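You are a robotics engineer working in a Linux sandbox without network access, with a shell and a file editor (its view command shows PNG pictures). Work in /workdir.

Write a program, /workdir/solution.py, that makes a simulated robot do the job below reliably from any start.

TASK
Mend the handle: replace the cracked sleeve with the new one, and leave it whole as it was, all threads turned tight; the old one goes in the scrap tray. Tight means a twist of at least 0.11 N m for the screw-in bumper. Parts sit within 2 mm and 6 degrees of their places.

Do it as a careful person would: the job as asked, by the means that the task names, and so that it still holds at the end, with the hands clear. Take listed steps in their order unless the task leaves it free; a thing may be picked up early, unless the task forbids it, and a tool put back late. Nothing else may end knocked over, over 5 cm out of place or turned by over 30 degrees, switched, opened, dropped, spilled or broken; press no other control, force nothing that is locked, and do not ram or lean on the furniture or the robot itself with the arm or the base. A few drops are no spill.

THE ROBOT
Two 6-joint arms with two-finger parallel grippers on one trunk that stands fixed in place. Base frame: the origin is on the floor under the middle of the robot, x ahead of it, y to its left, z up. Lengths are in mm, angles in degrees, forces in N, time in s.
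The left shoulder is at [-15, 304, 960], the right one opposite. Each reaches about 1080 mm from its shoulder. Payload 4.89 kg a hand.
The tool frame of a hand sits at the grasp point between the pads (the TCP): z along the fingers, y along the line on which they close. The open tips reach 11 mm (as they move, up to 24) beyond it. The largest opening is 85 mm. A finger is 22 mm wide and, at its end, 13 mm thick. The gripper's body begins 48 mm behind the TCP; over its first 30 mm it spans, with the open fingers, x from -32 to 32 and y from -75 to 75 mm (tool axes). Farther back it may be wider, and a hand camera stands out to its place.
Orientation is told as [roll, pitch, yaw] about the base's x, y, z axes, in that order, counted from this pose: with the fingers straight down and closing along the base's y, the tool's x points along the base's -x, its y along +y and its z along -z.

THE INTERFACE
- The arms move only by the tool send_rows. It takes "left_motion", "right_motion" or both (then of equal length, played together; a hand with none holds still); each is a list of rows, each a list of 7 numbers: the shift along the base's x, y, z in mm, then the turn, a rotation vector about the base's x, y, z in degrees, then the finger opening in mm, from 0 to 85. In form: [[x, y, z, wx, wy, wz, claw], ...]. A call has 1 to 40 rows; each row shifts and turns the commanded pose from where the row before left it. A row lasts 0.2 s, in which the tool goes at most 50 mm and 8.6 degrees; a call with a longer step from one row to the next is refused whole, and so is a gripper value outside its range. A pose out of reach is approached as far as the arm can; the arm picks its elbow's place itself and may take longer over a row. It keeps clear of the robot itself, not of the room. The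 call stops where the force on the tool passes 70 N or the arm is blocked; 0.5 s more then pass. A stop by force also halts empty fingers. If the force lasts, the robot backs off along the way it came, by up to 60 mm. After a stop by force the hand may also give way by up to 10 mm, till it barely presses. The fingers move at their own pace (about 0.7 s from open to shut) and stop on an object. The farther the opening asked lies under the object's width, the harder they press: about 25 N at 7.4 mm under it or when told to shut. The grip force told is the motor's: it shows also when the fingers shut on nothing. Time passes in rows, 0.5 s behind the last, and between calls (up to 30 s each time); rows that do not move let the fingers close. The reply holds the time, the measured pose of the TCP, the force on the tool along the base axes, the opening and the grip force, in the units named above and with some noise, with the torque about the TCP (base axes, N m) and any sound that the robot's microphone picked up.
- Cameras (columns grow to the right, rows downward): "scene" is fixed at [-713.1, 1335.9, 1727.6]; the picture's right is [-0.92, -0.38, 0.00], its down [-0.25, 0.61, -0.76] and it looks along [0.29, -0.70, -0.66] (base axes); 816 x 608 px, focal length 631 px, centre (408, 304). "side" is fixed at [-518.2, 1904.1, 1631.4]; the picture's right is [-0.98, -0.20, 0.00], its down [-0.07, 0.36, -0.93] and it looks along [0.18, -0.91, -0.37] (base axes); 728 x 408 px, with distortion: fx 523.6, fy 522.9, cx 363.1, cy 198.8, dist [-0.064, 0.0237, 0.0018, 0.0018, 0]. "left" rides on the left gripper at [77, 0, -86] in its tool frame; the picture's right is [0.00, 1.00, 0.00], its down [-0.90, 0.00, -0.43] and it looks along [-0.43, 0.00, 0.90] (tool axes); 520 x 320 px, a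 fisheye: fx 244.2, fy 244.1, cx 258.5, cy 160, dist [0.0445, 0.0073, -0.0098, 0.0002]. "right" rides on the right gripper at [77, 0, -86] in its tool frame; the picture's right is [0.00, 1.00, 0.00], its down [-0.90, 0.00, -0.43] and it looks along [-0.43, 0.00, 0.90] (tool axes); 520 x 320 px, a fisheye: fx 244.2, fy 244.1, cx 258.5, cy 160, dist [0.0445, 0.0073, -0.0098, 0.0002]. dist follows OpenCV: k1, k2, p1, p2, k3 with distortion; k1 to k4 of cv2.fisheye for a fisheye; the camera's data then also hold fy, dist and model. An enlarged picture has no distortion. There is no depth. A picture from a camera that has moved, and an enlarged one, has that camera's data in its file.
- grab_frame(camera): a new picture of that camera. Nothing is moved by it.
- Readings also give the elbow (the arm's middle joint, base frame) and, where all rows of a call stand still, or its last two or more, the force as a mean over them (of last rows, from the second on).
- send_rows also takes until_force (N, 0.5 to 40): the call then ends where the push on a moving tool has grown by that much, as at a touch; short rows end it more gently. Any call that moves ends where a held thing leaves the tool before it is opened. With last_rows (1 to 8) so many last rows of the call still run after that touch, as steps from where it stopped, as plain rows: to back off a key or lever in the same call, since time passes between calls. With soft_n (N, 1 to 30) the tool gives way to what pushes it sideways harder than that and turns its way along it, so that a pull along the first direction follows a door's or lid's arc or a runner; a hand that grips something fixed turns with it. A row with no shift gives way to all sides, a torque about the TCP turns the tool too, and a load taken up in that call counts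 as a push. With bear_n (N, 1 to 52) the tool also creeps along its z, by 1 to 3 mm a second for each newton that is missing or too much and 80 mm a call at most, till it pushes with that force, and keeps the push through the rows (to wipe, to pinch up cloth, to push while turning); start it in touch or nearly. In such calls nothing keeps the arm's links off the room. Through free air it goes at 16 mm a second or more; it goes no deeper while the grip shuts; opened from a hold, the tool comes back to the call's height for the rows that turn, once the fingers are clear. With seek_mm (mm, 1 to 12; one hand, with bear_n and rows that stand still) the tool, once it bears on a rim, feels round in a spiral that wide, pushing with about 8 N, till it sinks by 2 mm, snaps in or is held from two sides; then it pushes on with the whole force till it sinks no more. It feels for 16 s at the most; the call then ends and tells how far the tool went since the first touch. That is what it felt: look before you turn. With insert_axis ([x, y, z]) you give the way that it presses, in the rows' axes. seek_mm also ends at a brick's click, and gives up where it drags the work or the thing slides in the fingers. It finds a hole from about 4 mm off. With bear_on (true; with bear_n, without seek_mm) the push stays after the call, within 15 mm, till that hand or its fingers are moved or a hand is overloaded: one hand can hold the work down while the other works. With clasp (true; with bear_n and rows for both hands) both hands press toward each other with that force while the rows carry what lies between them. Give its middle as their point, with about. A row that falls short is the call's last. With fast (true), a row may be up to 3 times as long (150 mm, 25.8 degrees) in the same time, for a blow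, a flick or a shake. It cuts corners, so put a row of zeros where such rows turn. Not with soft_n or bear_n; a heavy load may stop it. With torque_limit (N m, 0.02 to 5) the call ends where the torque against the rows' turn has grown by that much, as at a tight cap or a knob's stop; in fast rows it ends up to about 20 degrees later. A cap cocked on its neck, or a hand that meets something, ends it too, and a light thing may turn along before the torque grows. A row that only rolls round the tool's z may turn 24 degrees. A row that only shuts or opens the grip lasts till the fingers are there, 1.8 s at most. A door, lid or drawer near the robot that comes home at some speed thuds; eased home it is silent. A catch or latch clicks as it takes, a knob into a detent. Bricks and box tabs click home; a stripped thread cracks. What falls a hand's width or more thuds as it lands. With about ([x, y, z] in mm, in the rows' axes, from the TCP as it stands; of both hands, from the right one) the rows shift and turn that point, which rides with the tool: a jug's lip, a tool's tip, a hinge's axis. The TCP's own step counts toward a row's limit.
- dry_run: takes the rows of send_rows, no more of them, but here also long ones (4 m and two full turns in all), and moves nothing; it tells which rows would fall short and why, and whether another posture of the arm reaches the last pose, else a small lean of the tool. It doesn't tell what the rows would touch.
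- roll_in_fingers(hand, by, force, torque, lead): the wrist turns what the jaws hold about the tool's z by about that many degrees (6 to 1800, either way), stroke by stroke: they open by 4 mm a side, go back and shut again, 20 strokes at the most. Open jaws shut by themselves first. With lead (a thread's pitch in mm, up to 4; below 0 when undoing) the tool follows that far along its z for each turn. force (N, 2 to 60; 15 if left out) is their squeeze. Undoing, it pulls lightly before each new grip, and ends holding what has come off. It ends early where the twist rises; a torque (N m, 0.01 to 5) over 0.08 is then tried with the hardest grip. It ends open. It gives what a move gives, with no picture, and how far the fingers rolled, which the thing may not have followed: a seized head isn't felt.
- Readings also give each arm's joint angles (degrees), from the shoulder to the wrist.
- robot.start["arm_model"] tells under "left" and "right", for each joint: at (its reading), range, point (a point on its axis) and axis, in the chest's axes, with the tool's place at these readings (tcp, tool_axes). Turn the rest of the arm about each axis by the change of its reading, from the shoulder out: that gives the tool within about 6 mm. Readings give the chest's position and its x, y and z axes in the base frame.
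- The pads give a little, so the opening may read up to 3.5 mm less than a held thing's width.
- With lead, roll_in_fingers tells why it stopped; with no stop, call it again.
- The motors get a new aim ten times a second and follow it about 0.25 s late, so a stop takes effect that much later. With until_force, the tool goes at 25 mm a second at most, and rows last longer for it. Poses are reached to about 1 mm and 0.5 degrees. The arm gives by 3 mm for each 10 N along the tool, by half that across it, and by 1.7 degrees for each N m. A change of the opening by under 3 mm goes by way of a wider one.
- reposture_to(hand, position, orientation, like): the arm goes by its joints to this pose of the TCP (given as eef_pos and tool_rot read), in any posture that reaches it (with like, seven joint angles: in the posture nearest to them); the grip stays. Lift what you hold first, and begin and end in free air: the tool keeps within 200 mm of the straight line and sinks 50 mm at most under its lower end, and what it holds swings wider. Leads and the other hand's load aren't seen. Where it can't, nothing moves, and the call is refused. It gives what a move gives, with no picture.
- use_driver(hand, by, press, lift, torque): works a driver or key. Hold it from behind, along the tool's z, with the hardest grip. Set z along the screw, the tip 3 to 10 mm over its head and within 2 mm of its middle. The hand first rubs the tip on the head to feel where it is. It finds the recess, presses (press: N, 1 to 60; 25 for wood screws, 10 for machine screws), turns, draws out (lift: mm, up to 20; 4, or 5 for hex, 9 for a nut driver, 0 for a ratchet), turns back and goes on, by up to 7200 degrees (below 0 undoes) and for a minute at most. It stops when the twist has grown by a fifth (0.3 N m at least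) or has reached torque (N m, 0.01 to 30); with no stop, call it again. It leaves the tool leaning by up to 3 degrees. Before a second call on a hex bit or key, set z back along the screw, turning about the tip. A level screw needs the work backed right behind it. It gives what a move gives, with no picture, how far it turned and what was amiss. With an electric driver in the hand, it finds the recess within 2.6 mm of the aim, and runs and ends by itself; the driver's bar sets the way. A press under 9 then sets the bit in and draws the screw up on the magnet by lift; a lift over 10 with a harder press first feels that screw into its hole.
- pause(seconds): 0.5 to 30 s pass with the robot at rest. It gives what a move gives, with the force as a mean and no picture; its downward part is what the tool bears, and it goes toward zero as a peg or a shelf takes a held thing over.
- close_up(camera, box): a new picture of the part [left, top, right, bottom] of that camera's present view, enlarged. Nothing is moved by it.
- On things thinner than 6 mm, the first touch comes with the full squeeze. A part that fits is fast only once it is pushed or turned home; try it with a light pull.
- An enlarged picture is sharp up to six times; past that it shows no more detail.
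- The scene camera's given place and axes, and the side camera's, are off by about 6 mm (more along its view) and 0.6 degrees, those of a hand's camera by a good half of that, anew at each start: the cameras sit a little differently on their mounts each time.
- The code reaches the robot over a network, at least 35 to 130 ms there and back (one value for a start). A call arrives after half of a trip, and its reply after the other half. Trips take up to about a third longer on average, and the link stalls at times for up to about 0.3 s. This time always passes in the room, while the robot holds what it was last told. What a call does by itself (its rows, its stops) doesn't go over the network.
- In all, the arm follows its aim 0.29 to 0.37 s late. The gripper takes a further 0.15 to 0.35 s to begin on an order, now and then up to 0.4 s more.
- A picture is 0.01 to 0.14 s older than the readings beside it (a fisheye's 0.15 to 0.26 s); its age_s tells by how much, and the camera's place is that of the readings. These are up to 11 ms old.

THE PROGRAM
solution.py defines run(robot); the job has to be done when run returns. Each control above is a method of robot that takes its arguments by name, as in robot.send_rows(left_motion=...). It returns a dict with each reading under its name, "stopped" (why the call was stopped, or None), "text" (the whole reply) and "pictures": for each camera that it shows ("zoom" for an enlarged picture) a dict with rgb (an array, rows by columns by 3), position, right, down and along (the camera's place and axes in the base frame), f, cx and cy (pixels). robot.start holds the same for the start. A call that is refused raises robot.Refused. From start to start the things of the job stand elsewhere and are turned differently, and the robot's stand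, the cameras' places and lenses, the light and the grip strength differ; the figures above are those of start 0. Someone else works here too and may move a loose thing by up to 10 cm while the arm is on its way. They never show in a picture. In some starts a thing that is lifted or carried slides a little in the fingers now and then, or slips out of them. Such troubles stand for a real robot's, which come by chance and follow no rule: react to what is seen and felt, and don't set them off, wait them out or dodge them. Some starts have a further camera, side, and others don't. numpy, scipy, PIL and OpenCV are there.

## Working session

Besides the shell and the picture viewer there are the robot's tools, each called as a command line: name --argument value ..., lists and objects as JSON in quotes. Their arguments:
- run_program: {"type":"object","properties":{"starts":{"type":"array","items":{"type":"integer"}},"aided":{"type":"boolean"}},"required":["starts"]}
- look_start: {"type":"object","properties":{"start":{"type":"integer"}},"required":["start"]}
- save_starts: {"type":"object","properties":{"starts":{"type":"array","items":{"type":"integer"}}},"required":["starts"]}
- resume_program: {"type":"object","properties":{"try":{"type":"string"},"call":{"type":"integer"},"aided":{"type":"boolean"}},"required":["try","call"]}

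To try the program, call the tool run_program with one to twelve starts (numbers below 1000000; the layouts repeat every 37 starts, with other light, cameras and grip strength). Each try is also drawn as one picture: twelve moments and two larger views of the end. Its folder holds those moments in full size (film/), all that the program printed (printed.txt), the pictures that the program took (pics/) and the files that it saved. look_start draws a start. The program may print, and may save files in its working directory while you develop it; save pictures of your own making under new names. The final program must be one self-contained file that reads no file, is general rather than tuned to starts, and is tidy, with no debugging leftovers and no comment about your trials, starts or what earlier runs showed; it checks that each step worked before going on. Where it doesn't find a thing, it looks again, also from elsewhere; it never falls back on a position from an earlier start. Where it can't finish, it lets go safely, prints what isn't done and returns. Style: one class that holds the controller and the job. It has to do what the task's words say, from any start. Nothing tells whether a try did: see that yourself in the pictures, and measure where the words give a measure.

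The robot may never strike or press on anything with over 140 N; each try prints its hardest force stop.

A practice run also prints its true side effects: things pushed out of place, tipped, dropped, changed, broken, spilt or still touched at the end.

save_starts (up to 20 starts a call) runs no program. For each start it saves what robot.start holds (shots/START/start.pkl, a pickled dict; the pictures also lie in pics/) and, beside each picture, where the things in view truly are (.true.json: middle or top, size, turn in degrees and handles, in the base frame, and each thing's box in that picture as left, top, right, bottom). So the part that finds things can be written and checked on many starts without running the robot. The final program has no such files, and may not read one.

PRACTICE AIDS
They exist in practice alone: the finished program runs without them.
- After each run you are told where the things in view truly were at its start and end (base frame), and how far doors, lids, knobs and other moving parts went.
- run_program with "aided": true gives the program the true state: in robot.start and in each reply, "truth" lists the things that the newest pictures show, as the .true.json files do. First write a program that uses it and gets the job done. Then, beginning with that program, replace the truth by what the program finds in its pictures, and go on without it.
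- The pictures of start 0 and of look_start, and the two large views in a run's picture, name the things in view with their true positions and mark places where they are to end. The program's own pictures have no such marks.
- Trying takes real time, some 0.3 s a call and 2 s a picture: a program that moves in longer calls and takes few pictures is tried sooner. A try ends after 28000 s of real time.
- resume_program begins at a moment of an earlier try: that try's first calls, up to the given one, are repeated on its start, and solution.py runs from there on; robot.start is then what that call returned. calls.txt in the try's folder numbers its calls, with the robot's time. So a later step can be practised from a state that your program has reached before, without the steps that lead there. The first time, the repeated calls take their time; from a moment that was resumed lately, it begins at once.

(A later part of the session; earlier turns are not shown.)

```bash
cd /workdir; ls; ls runs | tail -20; wc -l src/*; cat build.sh
```

```text
__pycache__
build.sh
camerr.pkl
core.py
data.py
dev.py
e1.py
e2.py
e3.py
e4.py
e5.py
ed.py
ev.py
lab2.py
label.py
lib.py
look.py
mont.py
motion.py
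off.py
old
pal.py
pal.txt
pal2.py
pics
prog.py
rp.py
rp2.py
runs
samples.pkl
shots
showlog.py
solution.py
src
start0
summ.py
summ.txt
summ2.py
t1.py
t10.py
t11.py
t12.py
t13.py
t14.py
t15.py
t16.py
t17.py
t18.py
t19.py
t2.py
t20.py
t3.py
t4.py
t5.py
t6.py
t7.py
t8.py
t9.py
t9b.py
t_reach.py
tones_018.pkl
v
vis0.py
021_start24
021_start25
021_start26
021_start28
021_start29
021_start30
021_start31
021_start32
021_start33
021_start34
022_start12
022_start3
022_start35
022_start36
022_start5
022_start8
023_start14
023_start18
023_start4
023_start9
   97 src/a_head.py
  233 src/b_geo.py
   85 src/c_motion.py
  188 src/d_sight.py
  262 src/e_find.py
  406 src/f_job.py
   75 src/x_e10.py
   84 src/x_e6.py
   17 src/x_e7.py
   60 src/x_e8.py
   21 src/x_e9.py
   38 src/y_base.py
   39 src/y_dev.py
   40 src/y_drop.py
   27 src/y_stage.py
   20 src/z_log.py
 1692 total
#!/bin/bash
# build.sh [dev parts]
cd /workdir; cat src/a_head.py src/b_geo.py src/c_motion.py src/d_sight.py src/e_find.py src/f_job.py > prog.py
if [ -n "$1" ]; then sed '/^def run(robot)/,$d' prog.py | cat - src/z_log.py $(for p in "$@"; do echo src/$p; done) > solution.py; else grep -v "self.robot.say(" prog.py > solution.py; fi
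python -m py_compile solution.py
```

```bash
cd /workdir; cat src/a_head.py src/b_geo.py src/c_motion.py
```

```text
"""Replaces the cracked sleeve of a clamped handle.

Lengths are in mm, angles in degrees. A thing's pose is [x, y, z, heading, lean], a hand's is
[x, y, z, yaw, tilt]. A shape is a list of solids: boxes (colour, low corner, high corner) and
tubes (colour, low end, high end, radius, bore). A pile is a tuple of part names, lowest first.
"""
import contextlib
import itertools
from types import SimpleNamespace

import numpy as np
from scipy.ndimage import map_coordinates, maximum_filter, uniform_filter
from scipy.optimize import least_squares
from scipy.sparse.csgraph import dijkstra
from scipy.spatial.distance import cdist
from scipy.spatial.transform import Rotation

UP = np.array([0.0, 0.0, 1.0])
FINGERS_DOWN = np.diag([-1.0, 1.0, -1.0])
X, Y, Z, HEADING, LEAN = np.eye(5)
TILTS = np.arange(-60, 61, 5)
BARRED = 1000

RINGS = ("black", "red")
STACK = (*RINGS, "cap", "bumper")
MENDED = ("new", *STACK)
PILES = [("old",), ("new",)] + [STACK[first:last] for first in range(4) for last in range(first + 1, 5)]
NAME = {"old": "cracked sleeve", "new": "new sleeve", "black": "stitch ring", "red": "trim ring",
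        "cap": "butt cap", "bumper": "bumper"}
COLOUR = {"old": "brown", "new": "purple", "black": "stitch", "red": "red", "cap": "cream", "bumper": "black"}
LENGTH = {"old": 64, "new": 64, "black": 6, "red": 4, "cap": 25, "bumper": 14}
SCREW, THREAD, PITCH, STITCHES = 36, 9.5, 1.5, 16

# The bench's frame has its origin on the mat under the handle, x toward the leaflet and y to the left.
BENCH_HEIGHT = 740.0
SEAT, CAP_SEAT, TENON_TOP, HEAD_SEAT = 46, 120, 139, 145
MATS = [("blue", (-222, -242, -1), (155, 120, 0)), ("green", (-222, 135, -1), (155, 480, 0))]
BENCH_TOP = [("wood", (-235, -338, -20), (130, 480, -1)), ("wood", (130, -338, -20), (380, 480, -1))]
FLOOR = [("stitch", (-4000, -4000, -741), (4000, 4000, -740))]
LEAFLET = [("cream", (0, -215, 0), (30, 215, 308))]
OTHER_WORK = [("any", (-167, 153, 0), (-93, 487, 90)), ("any", (-12, 258, 0), (67, 382, 90))]
CLAMP = [("wood", (-30, -56, 0), (30, 56, 30)), ("any", (-37, -50, 8), (-30, 50, 22))]
TRAY = [("yellow", (-49, -59, 0), (49, 59, 4)),
        ("yellow", (-50, -60, 0), (-47, 60, 28)), ("yellow", (47, -60, 0), (50, 60, 28)),
        ("yellow", (-50, -60, 0), (50, -57, 28)), ("yellow", (-50, 57, 0), (50, 60, 28))]
VIEWPOINTS = [(-90, -60, 0), (40, -120, 60), (-60, 60, -90), (-120, -160, 150), (60, 60, -150)]  # x, y, yaw

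# A tone is (log R/G, log B/G, log brightness). The palette has means and spreads relative to the blue mat.
MAT_TONE = np.array([-0.44, 0.31, 4.45])
PALETTE = [("blue", (0.00, 0.00, -0.03), (0.05, 0.04, 0.26)),
           ("blue", (0.01, 0.07, -1.10), (0.06, 0.06, 0.35)),
           ("blue", (0.12, -0.04, 0.00), (0.04, 0.03, 0.30)),
           ("green", (-0.11, -0.64, 0.03), (0.18, 0.04, 0.17)),
           ("wood", (0.62, -0.61, 0.41), (0.03, 0.04, 0.17)),
           ("wood", (0.67, -0.71, 0.12), (0.03, 0.04, 0.26)),
           ("wood", (0.46, -0.75, -0.52), (0.12, 0.11, 0.21)),
           ("yellow", (0.59, -1.01, 0.20), (0.03, 0.12, 0.26)),
           ("yellow", (0.67, -1.30, -0.26), (0.05, 0.15, 0.31)),
           ("purple", (0.88, -0.12, -0.37), (0.10, 0.11, 0.43)),
           ("purple", (1.05, 0.07, -0.39), (0.07, 0.07, 0.23)),
           ("purple", (0.89, 0.17, -1.01), (0.29, 0.06, 0.37)),
           ("brown", (0.70, -0.53, -0.42), (0.04, 0.06, 0.42)),
           ("brown", (0.78, -0.68, -0.52), (0.03, 0.07, 0.24)),
           ("brown", (0.83, -0.93, -0.84), (0.04, 0.14, 0.36)),
           ("cream", (0.48, -0.41, 0.46), (0.03, 0.04, 0.31)),
           ("cream", (0.38, -0.26, -0.22), (0.05, 0.03, 0.18)),
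           ("cream", (0.52, -0.50, -0.34), (0.03, 0.05, 0.27)),
           ("black", (0.46, -0.35, -0.59), (0.04, 0.04, 0.27)),
           ("black", (0.48, -0.32, -1.37), (0.05, 0.07, 0.37)),
           ("red", (1.02, -0.37, 0.05), (0.18, 0.04, 0.33)),
           ("red", (1.39, -0.25, -0.72), (0.28, 0.09, 0.32)),
           ("stitch", (0.25, -0.11, -0.25), (0.06, 0.06, 0.35))]
COLOURS = ["blue", "green", "wood", "yellow", "purple", "brown", "cream", "black", "red", "stitch", "any"]
ANY = COLOURS.index("any")


class HandleMender:
    class Mishap(Exception):
        """A step went wrong; the job goes on after a new look."""

    class Stuck(Exception):
        """The job can't go on."""

    def __init__(self, robot):
        self.robot = robot
        self.state = robot.start
        self.hand = None
        self.gap = 85
        self.camera_error = np.zeros(6)
        self.things = {}
        self.cluttered = []
        self.load = None
        self.bench = None
        self.measured = False
        self.mishaps = 0
        self.seated = None
        self.fitted, self.undone, self.tight = ("old", *STACK), 0.0, False

    # ---- shapes
    @staticmethod
    def frame(heading, lean=0.0):
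        angles = np.stack(np.broadcast_arrays(-np.asarray(lean, float), np.asarray(heading, float)), -1)
        return Rotation.from_euler("yz", angles, degrees=True).as_matrix()

    def local(self, points, pose):
        return (np.asarray(points, float) - pose[:3]) @ self.frame(*pose[3:])

    def on_bench(self, points):
        return np.asarray(points, float) @ self.frame(*self.bench[3:]).T + self.bench[:3]

    def note(self, key, shape, pose, strewn=False):
        self.things[key] = SimpleNamespace(shape=shape, pose=np.array(pose, float), strewn=strewn)

    @staticmethod
    def part_shape(name, low):
        high, colour = low + LENGTH[name], COLOUR[name]
        if name == "cap":
            return [(colour, low, high - 2, 15.5, 9.5), (colour, high - 6, high, 14.7, 5.7)]
        if name == "bumper":
            return [(colour, low, high - 2.5, 12.4, 0), (colour, low, high, 11.5, 0), ("any", low - SCREW, low, 4, 0)]
        return [(colour, low, high, 15.5, 9.5)]

    @staticmethod
    def length(pile):
        """The length of a pile's body; a bumper counts only where it is alone."""
        return sum(LENGTH[name] for name in pile if name != "bumper") or LENGTH["bumper"]

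    def pile_shape(self, pile, standing=False):
        """A pile about the middle of its body. Where it stands, the screw's tip props the bumper up in the cap."""
        shape = []
        low = foot = -self.length(pile) / 2
        for name in pile:
            propped = standing and name == "bumper" and "cap" in pile
            shape += self.part_shape(name, foot + SCREW if propped else low)
            low += LENGTH[name]
        return shape

    def handle_shape(self, parts, undone=0.0):
        shape, low = [("any", 30, SEAT, 15.5, 0), ("wood", SEAT, TENON_TOP - 1, 9, 4.5)], SEAT
        for name in parts:
            low = {"cap": CAP_SEAT, "bumper": HEAD_SEAT + undone}.get(name, low)
            shape += self.part_shape(name, low)
            low += LENGTH[name]
        return shape

    @staticmethod
    def side_lean(pile):
        """The lean at which a pile lies; the bumper rests on its head's rim and its screw's tip."""
        return 77 if pile == ("bumper",) else 90

    def rest_height(self, pile, lean):
        """How high the middle of a pile is over what it rests on."""
        cos, sin = np.cos(np.radians(lean)), abs(np.sin(np.radians(lean)))
        return max(max(-low * cos, -high * cos) + radius * sin
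                   for _, low, high, radius, _ in self.pile_shape(pile, cos > 0.9))

    def in_tray(self, points):
        tray = self.things.get("tray")
        return bool(tray) and np.all(np.abs(self.local(points, tray.pose)[..., :2]) < (47, 57), -1)

    def floor_under(self, points):
        on_clamp = np.all(np.abs(self.local(points, self.bench)[..., :2]) < (30, 56), -1)
        return BENCH_HEIGHT + 30 * on_clamp + 4 * self.in_tray(points)

    # ---- the arm and the room round it
    def attitude(self, yaw, tilt):
        return self.frame(yaw, tilt) @ FINGERS_DOWN

    @staticmethod
    def tip_reach(gap):
        return 23.6 - 57 + np.sqrt(57 ** 2 - (gap / 2 - 6.2) ** 2)

    def tool(self, hand=None, state=None):
        hand, state = hand or self.hand, state or self.state
        turn = Rotation.from_euler("xyz", state[hand + "_tool_rot"], degrees=True)
        return np.array(state[hand + "_eef_pos"], float), turn.as_matrix() @ FINGERS_DOWN

    def arm_base(self, hand):
        return np.add(self.robot.start["chest position"], self.robot.start["arm_model"][hand]["point"][0])

    def arm_balls(self, hand, tcp, axes):
        """For N tool poses: centres and radii of balls round the links, and the slack to the arm's limits."""
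        side = 1.0 if hand == "right" else -1.0
        base, along = self.arm_base(hand), axes[:, :, 2]
        wrist = tcp - 242 * along
        flat = (wrist - base)[:, :2]
        span = np.maximum(np.linalg.norm(flat, axis=1), 135)
        heading = np.arctan2(flat[:, 1], flat[:, 0]) - side * np.arcsin(134 / span)
        out = np.stack([np.cos(heading), np.sin(heading), 0 * heading], 1)
        across = side * np.cross(UP, out)
        link = side * np.cross(along, across)
        bend = np.linalg.norm(link, axis=1)
        link /= np.maximum(bend, 1e-6)[:, None]
        knuckle = wrist - 100 * link
        forearm_end = knuckle - 134 * across
        chord = forearm_end - base
        length = np.linalg.norm(chord, axis=1)
        rise = np.arctan2(chord[:, 2], np.sum(chord * out, 1))
        rise += np.arccos(np.clip((425 ** 2 + length ** 2 - 392 ** 2) / (850 * length), -1, 1))
        elbow = base + 425 * (np.cos(rise)[:, None] * out + np.sin(rise)[:, None] * UP)
        roll = np.degrees(np.arctan2(-np.sum(axes[:, :, 1] * link, 1), -np.sum(axes[:, :, 0] * link, 1)))
        slack = np.min([800 - length, length - 200, 200 * (bend - 0.5), 3 * (168 - np.abs(roll))], 0)
        links = [(base + 138 * across, elbow + 138 * across, [58] * 6),
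                 (elbow + 27 * across, elbow + 140 * across, [60] * 3),
                 (elbow + 7 * across, forearm_end + 7 * across, [64, 63, 58, 52, 46, 44, 46, 54, 64, 66, 66, 64]),
                 (forearm_end - 13 * across, knuckle, [48] * 4),
                 (knuckle - 20 * link, wrist + 10 * link, [48] * 4),
                 (wrist - 25 * along, tcp - 115 * along, [44] * 5)]
        centres = np.concatenate([np.linspace(a, b, len(radii), axis=1) for a, b, radii in links], 1)
        return centres, np.concatenate([radii for _, _, radii in links]), slack

    def hand_balls(self, gap):
        """Rows of centre (in the tool's frame) and radius that cover fingers, body and camera."""
        tip, half = self.tip_reach(gap), gap / 2
        balls = [(x, s * (half + 6.5), tip - 6.5 - z, 6.5) for s in (-1, 1) for x in (-5.5, 5.5) for z in (0, 11, 22)]
        balls += [(x, s * (half + y), tip - z, 12) for s in (-1, 1) for x in (-7, 7) for y, z in ((14, 42), (24, 50))]
        balls += [(x, s * y, -66, 17) for s in (-1, 1) for x in (-16, 16) for y in (10, 35, 58)]
        balls += [(0, -22, -95, 40), (0, 22, -95, 40), (84, -10, -99, 22), (84, 10, -99, 22), (55, 0, -115, 24)]
        return np.array(balls)

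    @staticmethod
    def box_distance(points, low, high):
        over = np.maximum(np.subtract(low, points), points - np.array(high))
        return np.linalg.norm(np.maximum(over, 0), axis=-1) + np.minimum(over.max(-1), 0)

    def room_distance(self, points):
        """Distance from rack post, rack and wall, less a berth for each."""
        q = self.local(points, self.bench)
        return np.min([self.box_distance(q, (-425, -900, -900), (-325, -220, 2000)) - 10,
                       self.box_distance(q, (-2000, -900, -900), (-325, -295, 2000)) - 12,
                       380 - q[..., 0]], 0)

    def thing_distance(self, points, skip=()):
        """Distance from the things on the bench, the tray's floor aside."""
        gaps = np.full(points.shape[:-1], 200.0)
        near = points[..., 2] < BENCH_HEIGHT + 350
        for key, thing in self.things.items():
            if key not in skip:
                q = self.local(points[near], thing.pose)
                section = np.c_[np.hypot(q[:, 0], q[:, 1]), q[:, 2]]
                for _, low, high, *radii in thing.shape[key == "tray":]:
                    box = (section, (-99, low), (radii[0], high)) if radii else (q, low, high)
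                    gaps[near] = np.minimum(gaps[near], self.box_distance(*box))
        return gaps

    def clearance(self, poses, gap, skip=()):
        """Free room round arm, hand and load at N poses; below 0 won't do."""
        poses = np.atleast_2d(poses)
        axes = self.attitude(poses[:, 3], poses[:, 4])
        arm, arm_radii, slack = self.arm_balls(self.hand, poses[:, :3], axes)
        hand = self.hand_balls(gap)
        if self.load:
            ends = self.rest_height(self.load.pile, 0) - 10, self.rest_height(self.load.pile, 180) - 10
            axis = FINGERS_DOWN @ self.frame(0, self.load.lean)[:, 2]
            hand = np.vstack([hand, np.c_[self.load.offset + np.outer(np.linspace(-ends[0], ends[1], 4), axis), [16] * 4]])
        balls = np.concatenate([arm, poses[:, None, :3] + np.einsum("nij,kj->nki", axes, hand[:, :3])], 1)
        radii = np.r_[arm_radii, hand[:, 3]]
        idle = cdist(balls.reshape(-1, 3), self.idle_balls[:, :3]) - self.idle_balls[:, 3]
        over_mat = np.where(radii > 16, balls[..., 2] - BENCH_HEIGHT, 200)  # fingers and load may go down to it
        berth = np.where(radii < 7, -1, 3)  # the finger tips go slowly and may come nearer
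        free = np.min([self.room_distance(balls), self.thing_distance(balls, skip) - berth, over_mat,
                       idle.min(1).reshape(len(poses), -1) - 20], 0)
        return np.minimum((free - radii).min(1), 4 * slack)

    def around(self, point, offset=(0, 0, 0), tilts=TILTS):
        """Hand poses, tilt by tilt, that bring an offset in the tool's frame to a point."""
        yaw, tilt = (grid.ravel() for grid in np.meshgrid(self.ahead + np.arange(-165, 166, 15), tilts))
        return np.c_[point - self.attitude(yaw, tilt) @ np.asarray(offset, float), yaw, tilt]

    def costs(self, poses, gap, skip=(), rises=(0,), yaw=0.0, tilt=0.0, per_yaw=0.03):
        """Low for poses near a yaw (from ahead) and tilt that have room, also when raised; BARRED without room."""
        free = np.min([self.clearance(poses + rise * Z, gap, skip) for rise in rises], 0)
        turned = np.abs(poses[:, 4] - tilt) + per_yaw * np.abs(poses[:, 3] - self.ahead - yaw)
        return turned + 2 * np.maximum(14 - free, 0) + BARRED * (free < 0)

    def best(self, poses, *arguments, **wishes):
        costs = self.costs(poses, *arguments, **wishes)
        if costs.min() >= BARRED:
            raise self.Mishap("there is no room for the hand")
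        return poses[np.argmin(costs)]

    def route(self, start, goal):
        """The corners of a short way for the hand, with as much room to spare as can be had."""
        spots = [start[:2], goal[:2], *self.on_bench([(-340, 30, 0), (-90, 25, 0), (-20, 100, 0)])[:, :2]]
        heights = [start[2], goal[2], *(BENCH_HEIGHT + np.array([110, 170, 230, 290]))]
        turns = [start[3:], goal[3:], (start[3], 0), (goal[3], 0)]
        stations = [[*spot, height, *turn] for spot in spots for height in heights for turn in turns]
        nodes = np.vstack([start, goal, np.unique(np.round(stations), axis=0)])
        room = self.clearance(nodes, self.gap)
        legs = {}

        def passable(poses, free, margin):
            ramps = room[:2] + 0.15 * cdist(poses[:, :3], nodes[:2, :3])
            return free > np.minimum(ramps.min(1), margin) - 2

        for margin in (17, 10, 4, min(2, *room[:2])):
            usable = passable(nodes, room, margin)
            lengths = (cdist(nodes, nodes) + 15) * np.outer(usable, usable)
            while (previous := dijkstra(lengths, indices=1, return_predecessors=True)[1])[0] >= 0:
                way = [0]
                while way[-1] != 1:
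                    way.append(previous[way[-1]])
                for a, b in zip(way, way[1:]):
                    if (a, b) not in legs:
                        path = self.sample(nodes[[a, b]], 12)
                        legs[a, b] = path, self.clearance(path, self.gap)
                    if not passable(*legs[a, b], margin).all():
                        lengths[a, b] = lengths[b, a] = 0
                        break
                else:
                    return nodes[way[1:]]
        raise self.Mishap("there is no free way for the arm")

    @staticmethod
    def sample(corners, step):
        path = [corners[0]]
        for a, b in zip(corners, corners[1:]):
            count = int(np.ceil(max(np.linalg.norm(b[:3] - a[:3]) / step, np.hypot(*(b[3:] - a[3:])) / 7.5)))
            path += list(np.linspace(a, b, count + 1)[1:])

    def choose_arm(self):
        self.hand, idle = sorted(("left", "right"), key=lambda h: np.linalg.norm(self.arm_base(h) - self.bench[:3]))
        tcp, axes = self.tool(idle)
        arm, arm_radii, _ = self.arm_balls(idle, tcp[None], axes[None])
        hand = self.hand_balls(85)[::3]
        self.idle_balls = np.vstack([np.c_[arm[0], arm_radii], np.c_[tcp + hand[:, :3] @ axes.T, hand[:, 3] + 10]])
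        reach = self.bench[:3] - self.arm_base(self.hand)
        self.ahead = np.degrees(np.arctan2(reach[1], reach[0])) - (11 if self.hand == "right" else -11)
        self.aim, self.aim_axes = self.tool()

    # ---- motion
    def reading(self, name):
        return self.state[f"{self.hand}_{name}"]

    def wrapped(self, yaw):
        return self.ahead + (yaw - self.ahead + 180) % 360 - 180

    def pose(self):
        """The pose that the hand was last sent to."""
        closing, along = self.aim_axes[:, 1], self.aim_axes[:, 2]
        yaw = np.degrees(np.arctan2(-closing[0], closing[1]))
        tilt = np.degrees(np.arctan2(along @ np.cross(closing, UP), -along[2]))
        return np.array([*self.aim, self.wrapped(yaw), tilt])

    def send(self, steps, rest=2, **options):
        """Run steps [shift, turn] and rest; True if the touch or twist asked for ended them."""
        rows = [[*map(float, step), float(self.gap)] for step in [*steps, *np.zeros((rest, 6))]]
        self.state = self.robot.send_rows(**{self.hand + "_motion": rows}, **options)
        stopped = self.state["stopped"]
        if stopped or "bear_n" in options:
            self.aim, self.aim_axes = self.tool()
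        else:
            for step in steps:
                self.aim = self.aim + step[:3]
                self.aim_axes = Rotation.from_rotvec(step[3:], degrees=True).as_matrix() @ self.aim_axes
            if np.linalg.norm(self.reading("contact_force")) < 3:
                self.aim = self.aim + 0.3 * (self.tool()[0] - self.aim)
        if stopped and (not options or "left the tool" in stopped or "blocked" in stopped):
            raise self.Mishap(stopped)
        if self.load and "thud" in str(self.state.get("heard")):
            raise self.Mishap("something fell")
        return bool(stopped)

    def follow(self, corners, step=35, **options):
        path = self.sample(np.vstack([self.pose(), corners]), step)
        path = path[1:] if len(path) > 1 else path
        axes = np.concatenate([self.aim_axes[None], self.attitude(path[:, 3], path[:, 4])])
        turns = Rotation.from_matrix(axes[1:] @ axes[:-1].transpose(0, 2, 1)).as_rotvec(degrees=True)
        steps = np.c_[np.diff(np.vstack([self.aim, path[:, :3]]), axis=0), turns]
        return any(self.send(steps[first:first + 38], **options) for first in range(0, len(steps), 38))

    def travel(self, goal):
        self.follow(self.route(self.pose(), goal))
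        if np.linalg.norm(self.tool()[0] - goal[:3]) > 8:
            raise self.Mishap("the hand fell short of its goal")

    def feel(self, goal, force):
        """Go slowly to a pose; True if the hand met this force on the way."""
        return self.follow(goal, 3, until_force=force)

    def settle(self, goal, side=1.5, height=1.2):
        """Go to a pose close by, again and again till the hand reads near enough."""
        for _ in range(8):
            miss = self.tool()[0] - goal[:3]
            if np.hypot(*miss[:2]) < side and abs(miss[2]) < height:
                break
            self.follow(goal, 10)

    def spin(self, by, rise=0.0, **options):
        count = int(abs(by) // 23.5) + 1
        return self.send(np.tile([0, 0, rise / count, 0, 0, by / count], (count, 1)), 1, **options)

    def set_gap(self, gap):
        self.gap = gap
        self.send([])

    def open_wide(self):
        if self.gap < 85:
            self.set_gap(85)

    @staticmethod
    def width(pile):
        return 26 if pile == ("bumper",) else 31

    def holds(self, pile):
        return -3 < self.reading("finger_gap") - self.width(pile) < 2.5 and self.reading("grip_force") > 8

    def grip(self, pile):
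        self.set_gap(self.width(pile) - 9)
        for _ in range(3):
            if self.holds(pile):
                return
            self.send([])
        raise self.Mishap(f"the fingers didn't close on the {NAME[pile[0]]}")
```

```bash
cd /workdir; cat src/d_sight.py
```

```text
    # ---- pictures
    @staticmethod
    def tone(rgb):
        logs = np.log(np.asarray(rgb, np.float32) + 6)
        return np.stack([logs[..., 0] - logs[..., 1], logs[..., 2] - logs[..., 1], logs.mean(-1)], -1)

    def gripper_shape(self, gap):
        tip, half = self.tip_reach(gap), gap / 2
        boxes = [("any", (-13, half, -30), (13, half + 16, tip + 1)), ("any", (-21, half, -70), (21, 80, tip - 34))]
        return boxes + [("any", (x0, -y1, z0), (x1, -y0, z1)) for _, (x0, y0, z0), (x1, y1, z1) in boxes]

    def view(self, picture, hand=None):
        """A picture made ready for measuring: its camera, its mat colour, and the gripper that is in its way."""
        tones, mat = self.tone(picture["rgb"][::3, ::3]).reshape(-1, 3), MAT_TONE
        for radius in (0.17, 0.1):
            near = np.linalg.norm(tones[:, :2] - mat[:2], axis=1) < radius
            mat = np.median(tones[near], 0) if near.sum() > 100 else mat
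        view = SimpleNamespace(picture=picture, mat=mat, tool_axes=np.zeros((3, 3)), blocks=[])
        if hand:
            tcp, view.tool_axes = self.tool(hand)
            view.blocks.append((self.gripper_shape(self.state[hand + "_finger_gap"]), tcp, view.tool_axes))
        return self.mounted(view, self.camera_error)

    @staticmethod
    def mounted(view, error):
        """Give a view its camera's place and axes, put right by a shift and turn in the tool's frame."""
        picture = view.picture
        view.origin = picture["position"] + view.tool_axes @ error[:3]
        view.axes = Rotation.from_rotvec(view.tool_axes @ error[3:], degrees=True).as_matrix() @ np.transpose(
            [picture["right"], picture["down"], picture["along"]])
        return view

    def wide_view(self, camera):
        picture = self.robot.grab_frame(camera=camera)["pictures"][camera]
        return self.view(picture, camera if camera in ("left", "right") else None)

    def close_view(self, point, radius):
        """An enlarged view of a ball through the hand's camera."""
        first = self.view(self.robot.start["pictures"][self.hand])
        (tcp, axes), (first_tcp, first_axes) = self.tool(), self.tool(state=self.robot.start)
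        point = first_tcp + first_axes @ ((point - tcp) @ axes)
        height, width = first.picture["rgb"].shape[:2]
        size = int(min(2.1 * radius * first.picture["f"] / np.linalg.norm(point - first.origin), height))
        corner = np.clip(np.subtract(self.project(first, point), size / 2), 0, (width - size, height - size))
        left, top = map(int, corner)
        reply = self.robot.close_up(camera=self.hand, box=[left, top, left + size, top + size])
        return self.view(reply["pictures"]["zoom"], self.hand)

    @staticmethod
    def project(view, points):
        picture = view.picture
        x, y, z = np.moveaxis((points - view.origin) @ view.axes, -1, 0)
        k = picture.get("dist")
        if picture.get("model") == "fisheye":
            radius = np.hypot(x, y) + 1e-9
            angle = np.arctan2(radius, z)
            scale = np.where(angle < 1.02, angle * np.polyval([*k[::-1], 1], angle ** 2), 9) / radius
        else:
            scale = 1 / np.maximum(z, 1e-6)
            if k is not None:
                square = np.minimum((x * x + y * y) * scale ** 2, 1)
                scale = scale * (1 + k[0] * square + k[1] * square ** 2)
        return picture["cx"] + picture["f"] * x * scale, picture["cy"] + picture.get("fy", picture["f"]) * y * scale

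    def tones_at(self, view, points):
        """The tones, relative to the mat's, that a picture shows at N points; NaN beyond its edge."""
        rgb, (column, row) = view.picture["rgb"], self.project(view, points)
        shown = [map_coordinates(rgb[..., c], [row, column], float, order=1, cval=np.nan) for c in range(3)]
        return self.tone(np.transpose(shown)) - view.mat

    def beliefs(self, view, points):
        """For N points: how likely the picture shows each of COLOURS there; NaN beyond its edge."""
        kinds, means, spreads = zip(*PALETTE)
        likely = (1 + np.sum(((self.tones_at(view, points)[:, None] - means) / spreads) ** 2, 2) / 8) ** -5.5
        counts = [[kind == colour or colour == "stitch" and kind in ("black", "cream") for colour in COLOURS]
                  for kind in kinds]
        return likely @ counts / (likely.sum(1, keepdims=True) + 3e-4)

    def ring_credit(self, view, shape, pose):
        """Rings are too thin to tell by their area: this credits those of a shape that show their red or stitches."""
        axes, credit = self.frame(*pose[3:]), 0
        x, y, _ = (view.origin - pose[:3]) @ axes
        turn = np.radians(np.linspace(-40, 40, 36))
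        arc = 15.5 * np.c_[np.cos(turn + np.arctan2(y, x)), np.sin(turn + np.arctan2(y, x)), 0 * turn]
        for colour, low, high, *_ in shape:
            if colour in ("red", "stitch"):
                lines = [pose[:3] + (arc + z * UP) @ axes.T for z in (low + high) / 2 + np.linspace(-2, 2, 5)]
                if colour == "red":
                    shown = any(np.median(self.beliefs(view, line)[:, COLOURS.index("red")]) > 0.5 for line in lines)
                else:
                    bright = np.array([self.tones_at(view, line)[:, 2] for line in lines])
                    ripple = 2 * np.abs((bright - bright.mean(1, keepdims=True)) @ np.exp(1j * STITCHES * turn)) / len(turn)
                    shown = np.any(ripple > 0.35)
                credit += 150 if shown else -600
        return credit

    @staticmethod
    def cast(shape, places, axes, origin, rays):
        """Range and colour at which N rays meet a shape in each of K poses."""
        start = np.einsum("ki,kij->jk", origin - places, axes)[..., None].astype(np.float32)
        way = np.moveaxis(rays @ axes + 1e-7, -1, 0).astype(np.float32)
        flat = way[0] ** 2 + way[1] ** 2
        nearest = -(start[0] * way[0] + start[1] * way[1]) / flat
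        miss = (start[0] * way[1] - start[1] * way[0]) ** 2 / flat

        def slab(k, low, high):
            a, b = (low - start[k]) / way[k], (high - start[k]) / way[k]
            return np.minimum(a, b), np.maximum(a, b)

        def barrel(radius):
            half = np.where(miss < radius ** 2, np.sqrt(np.abs(radius ** 2 - miss) / flat), -1)
            return nearest - half, nearest + half

        ranges, colours = np.full(flat.shape, np.inf, np.float32), np.full(flat.shape, -1)
        for colour, low, high, *radii in shape:
            spans = [slab(2, low, high), barrel(radii[0])] if radii else [slab(k, low[k], high[k]) for k in range(3)]
            enter, leave = np.max([s[0] for s in spans], 0), np.min([s[1] for s in spans], 0)
            if radii and radii[1]:
                first, last = barrel(radii[1])
                enter = np.where((first < enter) & (enter < last), last, enter)
            hit = (enter < leave) & (enter > 0) & (enter < ranges)
            ranges[hit], colours[hit] = enter[hit], COLOURS.index(colour)
        return ranges, colours

    def rays_to(self, view, points, skip=()):
        """Rays to N points, each with the range of the first known thing on it, and a vote for each of COLOURS:
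        from 1 to -1 as the picture shows that colour or the known thing's."""
        rays = (points - view.origin) / np.linalg.norm(points - view.origin, axis=1, keepdims=True)
        known = [(thing.shape + (MATS + BENCH_TOP + FLOOR) * (key == "fixtures"), thing.pose[:3], self.frame(*thing.pose[3:]))
                 for key, thing in self.things.items() if key not in skip]
        limit, behind = np.full(len(rays), np.inf), np.full(len(rays), ANY)
        for shape, place, axes in view.blocks + known:
            (ranges,), (colours,) = self.cast(shape, place[None], axes[None], view.origin, rays)
            limit, behind = np.minimum(limit, ranges), np.where(ranges < limit, colours, behind)
        beliefs = self.beliefs(view, points)
        against = np.take_along_axis(beliefs, behind[:, None], 1)
        beliefs[:, ANY] = 0.5
        votes = beliefs - np.where(behind[:, None] == ANY, 1 - beliefs, against)
        return SimpleNamespace(origin=view.origin, rays=rays, limit=limit, votes=np.nan_to_num(votes))

    def bundle(self, view, centre, radius, count, skip=()):
        """Evenly spread rays through a ball."""
        index = np.arange(count) + 0.5
        across = np.linalg.svd([centre - view.origin])[2][1:]
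        disc = radius * np.sqrt(index / count)[:, None] * np.c_[np.cos(2.39996 * index), np.sin(2.39996 * index)]
        bundle = self.rays_to(view, centre + disc @ across, skip)
        bundle.view, bundle.share = view, np.pi * radius ** 2 / count
        return bundle

    def seeds(self, views, colour, grid, size, count):
        """The middles of the likeliest patches of a colour, this many cells wide, on a grid of points."""
        points, total, weight = grid.reshape(-1, 3), 0, 0.5
        for view in views:
            seen = self.rays_to(view, points)
            votes = seen.votes[:, COLOURS.index(colour)]
            telling = (votes != 0) & (seen.limit > np.linalg.norm(points - view.origin, axis=1))
            total, weight = total + telling * np.maximum(votes, 0), weight + telling
        score = uniform_filter((total / weight).reshape(grid.shape[:2]), size, mode="constant")
        score = np.where(score == maximum_filter(score, size + 2), score, 0).ravel()
        return [points[k] for k in np.argsort(-score)[:count] if score[k] > 0.04]

    def match(self, shape, poses, bundles):
        """For K poses: the shape's area that agrees with the pictures less that which doesn't, and all in view."""
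        poses = np.atleast_2d(poses)
        axes, gain, area = self.frame(poses[:, 3], poses[:, 4]), 0, 1e-6
        for bundle in bundles:
            ranges, colours = self.cast(shape, poses[:, :3], axes, bundle.origin, bundle.rays)
            votes = bundle.votes[np.arange(len(bundle.rays)), colours] * (ranges < bundle.limit)
            gain = gain + bundle.share * votes.sum(1)
            area = area + bundle.share * np.count_nonzero(votes, axis=1)
        return gain, area

    def fit(self, shape, starts, steps, bundles, halvings=3):
        """Climb from the best of some poses by ever smaller steps; gives pose, gain, area and quality (up to 1)."""
        moves = sorted(itertools.product((0, -1, 1), repeat=len(steps)), key=np.count_nonzero) @ np.array(steps)
        starts = np.atleast_2d(starts)
        gains = [self.match(shape, some, bundles)[0] for some in np.array_split(starts, len(starts) // 40 + 1)]
        pose = starts[np.argmax(np.concatenate(gains))]
        for _ in range(20):
            gain, area = self.match(shape, pose + moves, bundles)
            best = np.argmax(gain)
            pose = pose + moves[best]
            if best == 0:
                moves, halvings = moves / 2, halvings - 1
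                if halvings < 0:
                    break
        return SimpleNamespace(pose=pose, gain=gain[best], area=area[best], quality=gain[best] / area[best])
```

```bash
cd /workdir; cat src/e_find.py
```

```text
    # ---- finding things
    @staticmethod
    def grid(xs, ys, z):
        return np.stack(np.broadcast_arrays(xs[:, None], ys, float(z)), -1)

    def fit_bench(self, views, starts, step):
        middle = np.mean(starts, 0)[:3]
        bundles = [self.bundle(view, middle, 450, 6000, skip=self.things) for view in views]
        shape = MATS + BENCH_TOP[:1] + OTHER_WORK + CLAMP + self.handle_shape(self.fitted)
        return self.fit(shape, starts, [step * X, step * Y, step / 5 * HEADING], bundles)

    def note_handle(self):
        self.note("fixtures", CLAMP + OTHER_WORK, self.bench)
        self.note("handle", self.handle_shape(self.fitted, self.undone), self.bench)

    def leaflet_pose(self, x, y=-110):
        return np.r_[self.on_bench([x, y, 0]), self.bench[3], -30]

    def note_leaflets(self, view):
        """Measure how near the handle's leaflet stands, and note it and its neighbour with a berth."""
        bundles = [self.bundle(view, self.on_bench([160, -110, 0]), 170, 6000, skip=self.things.keys() - {"fixtures", "handle"})]
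        away = self.leaflet_pose(1) - self.leaflet_pose(0)
        found = self.fit(LEAFLET, [self.leaflet_pose(x) for x in range(60, 260, 15)], [8 * away, 3 * HEADING], bundles)
        self.robot.say('leaflet',self.local(found.pose[:3],self.bench),found.pose[3]-self.bench[3],found.quality,found.area)
        self.note("leaflet", LEAFLET, found.pose - 6 * away if found.quality > 0.3 else self.leaflet_pose(90))
        self.note("other leaflet", LEAFLET, self.leaflet_pose(180, 335))

    def find_bench(self):
        """Find the blue mat roughly, from afar; the hands turn on the spot where their cameras must help."""
        cameras = self.robot.start["pictures"]
        views = [self.view(cameras[name], name if name in ("left", "right") else None) for name in cameras]
        grid = self.grid(np.arange(-200, 1300, 20), np.arange(-1200, 1200, 20), BENCH_HEIGHT)
        for turn in (0, 90, -180):
            if turn:
                rows = [[0, 0, 0, 0, 0, turn / 12, self.gap]] * 12 + [[0] * 6 + [self.gap]] * 2
                self.state = self.robot.send_rows(left_motion=rows, right_motion=rows)
                views += [self.wide_view(name) for name in cameras]
            for seed in self.seeds(views, "blue", grid, 15, 3):
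                starts = [[*(seed + self.frame(heading) @ (33 + x, 61 + y, 0)), heading, 0]
                          for heading in range(-180, 180, 15) for x in (-50, 0, 50) for y in (-50, 0, 50)]
                found = self.fit_bench(views, starts, 24)
                if found.quality > 0.15:
                    self.bench = found.pose
                    return self.note_handle()
        raise self.Stuck("the mat with the handle is not to be seen")

    def overview(self, x, y, yaw, height=270):
        """A wide view from high over a point of the bench."""
        self.open_wide()
        poses = [self.around(self.on_bench([x * share, y * share, height]), tilts=[0, 10, 20]) for share in (1, 0.6, 0)]
        poses = np.vstack(poses)
        costs = self.costs(poses, self.gap, yaw=yaw) + 0.15 * np.linalg.norm(poses[:, :3] - poses[0, :3], axis=1)
        self.travel(poses[np.argmin(costs)])
        return self.wide_view(self.hand)

    def look_at(self, point, radius, away=90, yaw=0, tilt=20):
        """An enlarged view of a ball, from a pose in which the fingers point at it."""
        self.travel(self.best(self.around(point, (0, 0, away), range(0, 31, 10)), self.gap, yaw=yaw, tilt=tilt))
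        return self.close_view(point, radius)

    def measure_handle(self):
        """Find the handle's axis from several sides, and with it how the camera really sits on the hand."""
        wide = self.overview(-60, -30, 0)
        found = self.fit_bench([wide], [self.bench], 12)
        if found.quality < 0.4:
            raise self.Mishap("the mat isn't where it seemed to be")
        self.bench = found.pose
        self.note_handle()
        self.note_leaflets(wide)
        mark, shape = 125 * UP, self.handle_shape(self.fitted)
        views = [self.look_at(self.bench[:3] + mark, 62, away, yaw, tilt)
                 for away, yaw, tilt in ((70, 0, 30), (110, 90, 0), (110, -90, 0), (62, -150, 0))]
        for step in (4, 1):
            fits = [self.fit(shape, self.bench, [step * X, step * Y],
                             [self.bundle(view, self.bench[:3] + mark, 58, 12000, ["handle"])]) for view in views]
            pixels = [self.project(view, fit.pose[:3] + mark) for view, fit in zip(views, fits)]

            def misses(guess):
                point = np.r_[guess[:2], BENCH_HEIGHT] + mark
                seen = [self.project(self.mounted(view, guess[2:]), point) for view in views]
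                return np.r_[np.subtract(seen, pixels).ravel() / 2, guess[2:] / (2.5, 2.5, 3, 0.25, 0.25, 0.25)]

            solution = least_squares(misses, np.r_[self.bench[:2], self.camera_error])
            self.bench[:2], self.camera_error = solution.x[:2], solution.x[2:]
            misses(solution.x)
        self.note_handle()
        self.note_leaflets(self.mounted(wide, self.camera_error))
        self.robot.say('calib',np.array([f.quality for f in fits]),self.camera_error,solution.fun[:8]*2)
        self.measured = True

    def piles(self):
        return [key for key in self.things if isinstance(key, tuple)]

    def pile_with(self, name):
        return next((pile for pile in self.piles() if name in pile), None)

    def unseen(self):
        """The parts whose place isn't known, those that would lie on top first."""
        return [name for name in ("new", "old", "cap", "bumper", "red", "black")
                if name not in self.fitted and not self.pile_with(name)]

    def new_side(self):
        """A yaw to look from, another after each mishap."""
        return (0, 50, -50, 100, -100)[self.mishaps % 5]

    def inspect_handle(self):
        """See which parts are on the handle, and how far the bumper stands off its seat."""
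        self.open_wide()
        middle = self.bench[:3] + 116 * UP
        view = self.look_at(middle, 72, 84, self.new_side())
        bundles = [self.bundle(view, middle, 70, 16000, skip=["handle"])]

        def gain(parts, undone, pose=self.bench):
            shape = self.handle_shape(parts, undone)
            return self.match(shape, pose, bundles)[0][0] + self.ring_credit(view, shape, pose)

        choices = [(parts, undone) for count in range(6) for parts in itertools.combinations(LENGTH, count)
                   for undone in (0, 5, 10, 20, 30)[:5 if "bumper" in parts else 1] if parts[:2] != ("old", "new")]
        parts, undone = max(choices, key=lambda choice: gain(*choice))
        found = self.fit(self.handle_shape(parts, undone), self.bench, [0.5 * X, 0.5 * Y], bundles, 1)
        if "bumper" in parts:
            undone = max(undone + np.arange(-5, 5.1, 0.25), key=lambda lift: gain(parts, lift, found.pose))
            self.seated = undone if self.seated is None else self.seated
            undone -= self.seated
        elif "cap" in parts and not self.pile_with("bumper") and self.bumper_askew():
            parts, undone = (*parts, "bumper"), 30
        self.robot.say('inspect',parts,undone,found.quality,(found.pose-self.bench)[:2])
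        self.fitted, self.undone = parts, undone
        self.note_handle()
        for pile in self.piles():
            if not set(pile).isdisjoint(parts):
                del self.things[pile]

    def bumper_askew(self):
        """Whether the bumper stands on the tenon's top, beside its hole."""
        head = self.bench[:3] + (TENON_TOP + SCREW + 5) * UP
        bundles = [self.bundle(self.look_at(head, 45, 80, self.new_side()), head, 43, 4000)]
        poses = [[*head[:2], BENCH_HEIGHT + TENON_TOP, heading, lean] for heading in range(0, 360, 30) for lean in (8, 18)]
        gain, area = self.match(self.part_shape("bumper", SCREW)[:2], np.array(poses), bundles)
        self.robot.say('askew',np.max(gain/area),area[np.argmax(gain/area)])
        return np.any((gain > 0.5 * area) & (area > 200))

    def fit_tray(self, view, near, headings):
        bundles = [self.bundle(view, near[:3], 125, 4000, skip=["tray"])]
        starts = [[*near[:2], BENCH_HEIGHT, heading, 0] for heading in headings]
        return self.fit(TRAY, starts, [8 * X, 8 * Y, 8 * HEADING], bundles)

    def check_tray(self):
        """With the load over the tray: make sure that the tray is still there."""
        view, tray, (tcp, axes) = self.wide_view(self.hand), self.things["tray"].pose, self.tool()
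        yaw, tilt = self.pose()[3:]
        view.blocks.append((self.pile_shape(self.load.pile), tcp + axes @ self.load.offset, self.frame(yaw, tilt + self.load.lean)))
        found = self.fit_tray(view, tray, [tray[3]])
        self.robot.say('tray check',found.quality,found.area,(found.pose-tray)[[0,1,3]])
        if np.linalg.norm(found.pose[:2] - tray[:2]) > 15 or found.quality < 0.2:
            del self.things["tray"]
            raise self.Mishap("the tray isn't where it was")

    def check_spot(self, spot):
        """With the load over a spot of the mat: make sure that nothing lies there."""
        view, (tcp, axes) = self.close_view(spot, 45), self.tool()
        hidden = [("any", -self.rest_height(self.load.pile, 0) - 12, 50, 21, 0)]
        view.blocks.append((hidden, tcp + axes @ self.load.offset, self.frame(*self.pose()[3:] + (0, self.load.lean))))
        gain, area = self.match([("any", 0, 5, 34, 0)], np.r_[spot[:2], BENCH_HEIGHT, 0, 0], [self.bundle(view, spot, 43, 3000)])
        self.robot.say('spot',gain+area/2,area)
        if gain + area / 2 > 100:
            self.cluttered.append(spot)
            raise self.Mishap("something lies where the load was to go")

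    def check_pile(self, pile):
        """With the hand over a pile: measure its place anew; gives how far that is from the known one."""
        thing = self.things[pile]
        bundles = [self.bundle(self.close_view(thing.pose[:3], 52), thing.pose[:3], 50, 10000, [pile])]
        found = self.fit(thing.shape, thing.pose, [2 * X, 2 * Y, 4 * HEADING][:2 + bool(thing.pose[4] % 180)], bundles)
        self.robot.say('hover',pile,found.quality,found.area,(found.pose-thing.pose)[[0,1,3]],self.pose()[3:])
        if found.quality < 0.3:
            del self.things[pile]
            raise self.Mishap(f"the {NAME[pile[0]]} isn't where it was")
        thing.pose, shift = found.pose, found.pose - thing.pose
        return shift

    def resting_fits(self, pile, near, bundles):
        """The best fit for each way in which a pile can stand or lie near a point."""
        lopsided = "cap" in pile or "bumper" in pile
        toppled = [self.side_lean(pile), 180][:1 + lopsided] if len(pile) == 1 or pile[0] == "cap" else []
        for lean in [0] * (pile != ("bumper",)) + toppled:
            shape, lying = self.pile_shape(pile, lean == 0), bool(lean % 180)
            spots = [near[:3] + (x, y, 0) for x in (-10, 0, 10) for y in (-10, 0, 10)]
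            starts = [[*spot[:2], self.floor_under(spot) + self.rest_height(pile, lean), heading, lean]
                      for spot in spots for heading in range(0, 180 * (1 + lopsided) if lying else 1, 30)]
            found = self.fit(shape, starts, [4 * X, 4 * Y, 12 * HEADING][:2 + lying], bundles)
            found.pile, found.shape = pile, shape
            yield found

    def examine(self, name, guess):
        """Look at what may be a part from two sides, and note it with all that is piled with it; gives the views."""
        point, views = guess.pose[:3], []
        self.note("candidate", guess.shape, guess.pose)
        with contextlib.suppress(self.Mishap):
            for turn in (-50, 50):
                views.append(self.look_at(point, 62, yaw=self.new_side() + turn))
        del self.things["candidate"]
        if views:
            bundles = [self.bundle(view, point, 60, 5000) for view in views]
            piles = [pile for pile in PILES if name in pile and set(pile) <= set(self.unseen())]
            fits = [found for pile in piles for found in self.resting_fits(pile, guess.pose, bundles)]
            found = max(fits, key=lambda found: found.gain)
            self.robot.say('examine',name,found.pile,self.local(found.pose[:3],self.bench),found.pose[3:],found.quality,found.area,sorted([(int(f.gain),len(f.pile),int(f.pose[4])) for f in fits])[-3:])
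            if found.quality > 0.5 and found.area > 200 and np.linalg.norm(found.pose[:3] - point) < 28:
                self.note(found.pile, found.shape, found.pose, strewn=True)
        return views

    def verify_things(self, view):
        """Forget the tray or a loose part if a view shows that it has gone from its place."""
        for key in [key for key in ("tray", *self.piles()) if key in self.things]:
            thing = self.things[key]
            bundles = [self.bundle(view, thing.pose[:3], 90, 4000, skip=[key])]
            found = self.fit(thing.shape, thing.pose, [2 * X, 2 * Y], bundles, 1)
            self.robot.say('verify',key,found.quality,found.area,(found.pose-thing.pose)[:2])
            if found.area > 300 and found.quality < 0 or np.linalg.norm(found.pose - thing.pose) > 10:
                del self.things[key]

    def find_tray(self, view, grid):
        for seed in self.seeds([view], "yellow", grid, 25, 1):
            found = self.fit_tray(view, seed, range(0, 180, 15))
            self.robot.say('tray',self.local(found.pose[:3],self.bench),found.pose[3],found.quality,found.area)
            if found.quality > 0.2:
                x, y, _ = self.local(found.pose[:3], self.bench)
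                found = self.fit_tray(self.overview(x, y, self.new_side(), 210), found.pose, range(0, 180, 15))
                self.robot.say('tray2',self.local(found.pose[:3],self.bench),found.pose[3],found.quality,found.area)
                if found.quality > 0.3 and found.area > 5000:
                    self.note("tray", TRAY, found.pose)

    def find_part(self, name, views, grid):
        """Examine the places where some views may show a part, the likeliest first; the new views are added."""
        guesses = []
        for seed in self.seeds(views, COLOUR[name], grid, 7, 4):
            bundles = [self.bundle(view, seed, 60, 2000) for view in views]
            guesses.append(max(self.resting_fits((name,), seed, bundles), key=lambda found: found.gain))
        for guess in sorted(guesses, key=lambda guess: -guess.gain):
            self.robot.say('guess',name,self.local(guess.pose[:3],self.bench),guess.pose[3:],guess.quality,guess.area)
            if name in self.unseen() and guess.quality > 0.25 and guess.area > 150:
                views += self.examine(name, guess)

    def take_stock(self):
        """Check that tray and loose parts are where they were, and look for those that aren't."""
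        self.cluttered = []
        grid = self.on_bench(self.grid(np.arange(-228, 233, 4), np.arange(-325, 260, 4), 0))
        grid[..., 2] = self.floor_under(grid) + 6
        for viewpoint in VIEWPOINTS:
            views = [self.overview(*viewpoint)]
            self.verify_things(views[0])
            if "tray" not in self.things:
                self.find_tray(views[0], grid)
            for name in self.unseen():
                if name in self.unseen():
                    self.find_part(name, views, grid)
            if "tray" in self.things and not self.unseen():
                return
        missing = [NAME[name] for name in self.unseen()] + ["scrap tray"]
        raise self.Mishap(f"the {missing[0]} is not to be seen")
```

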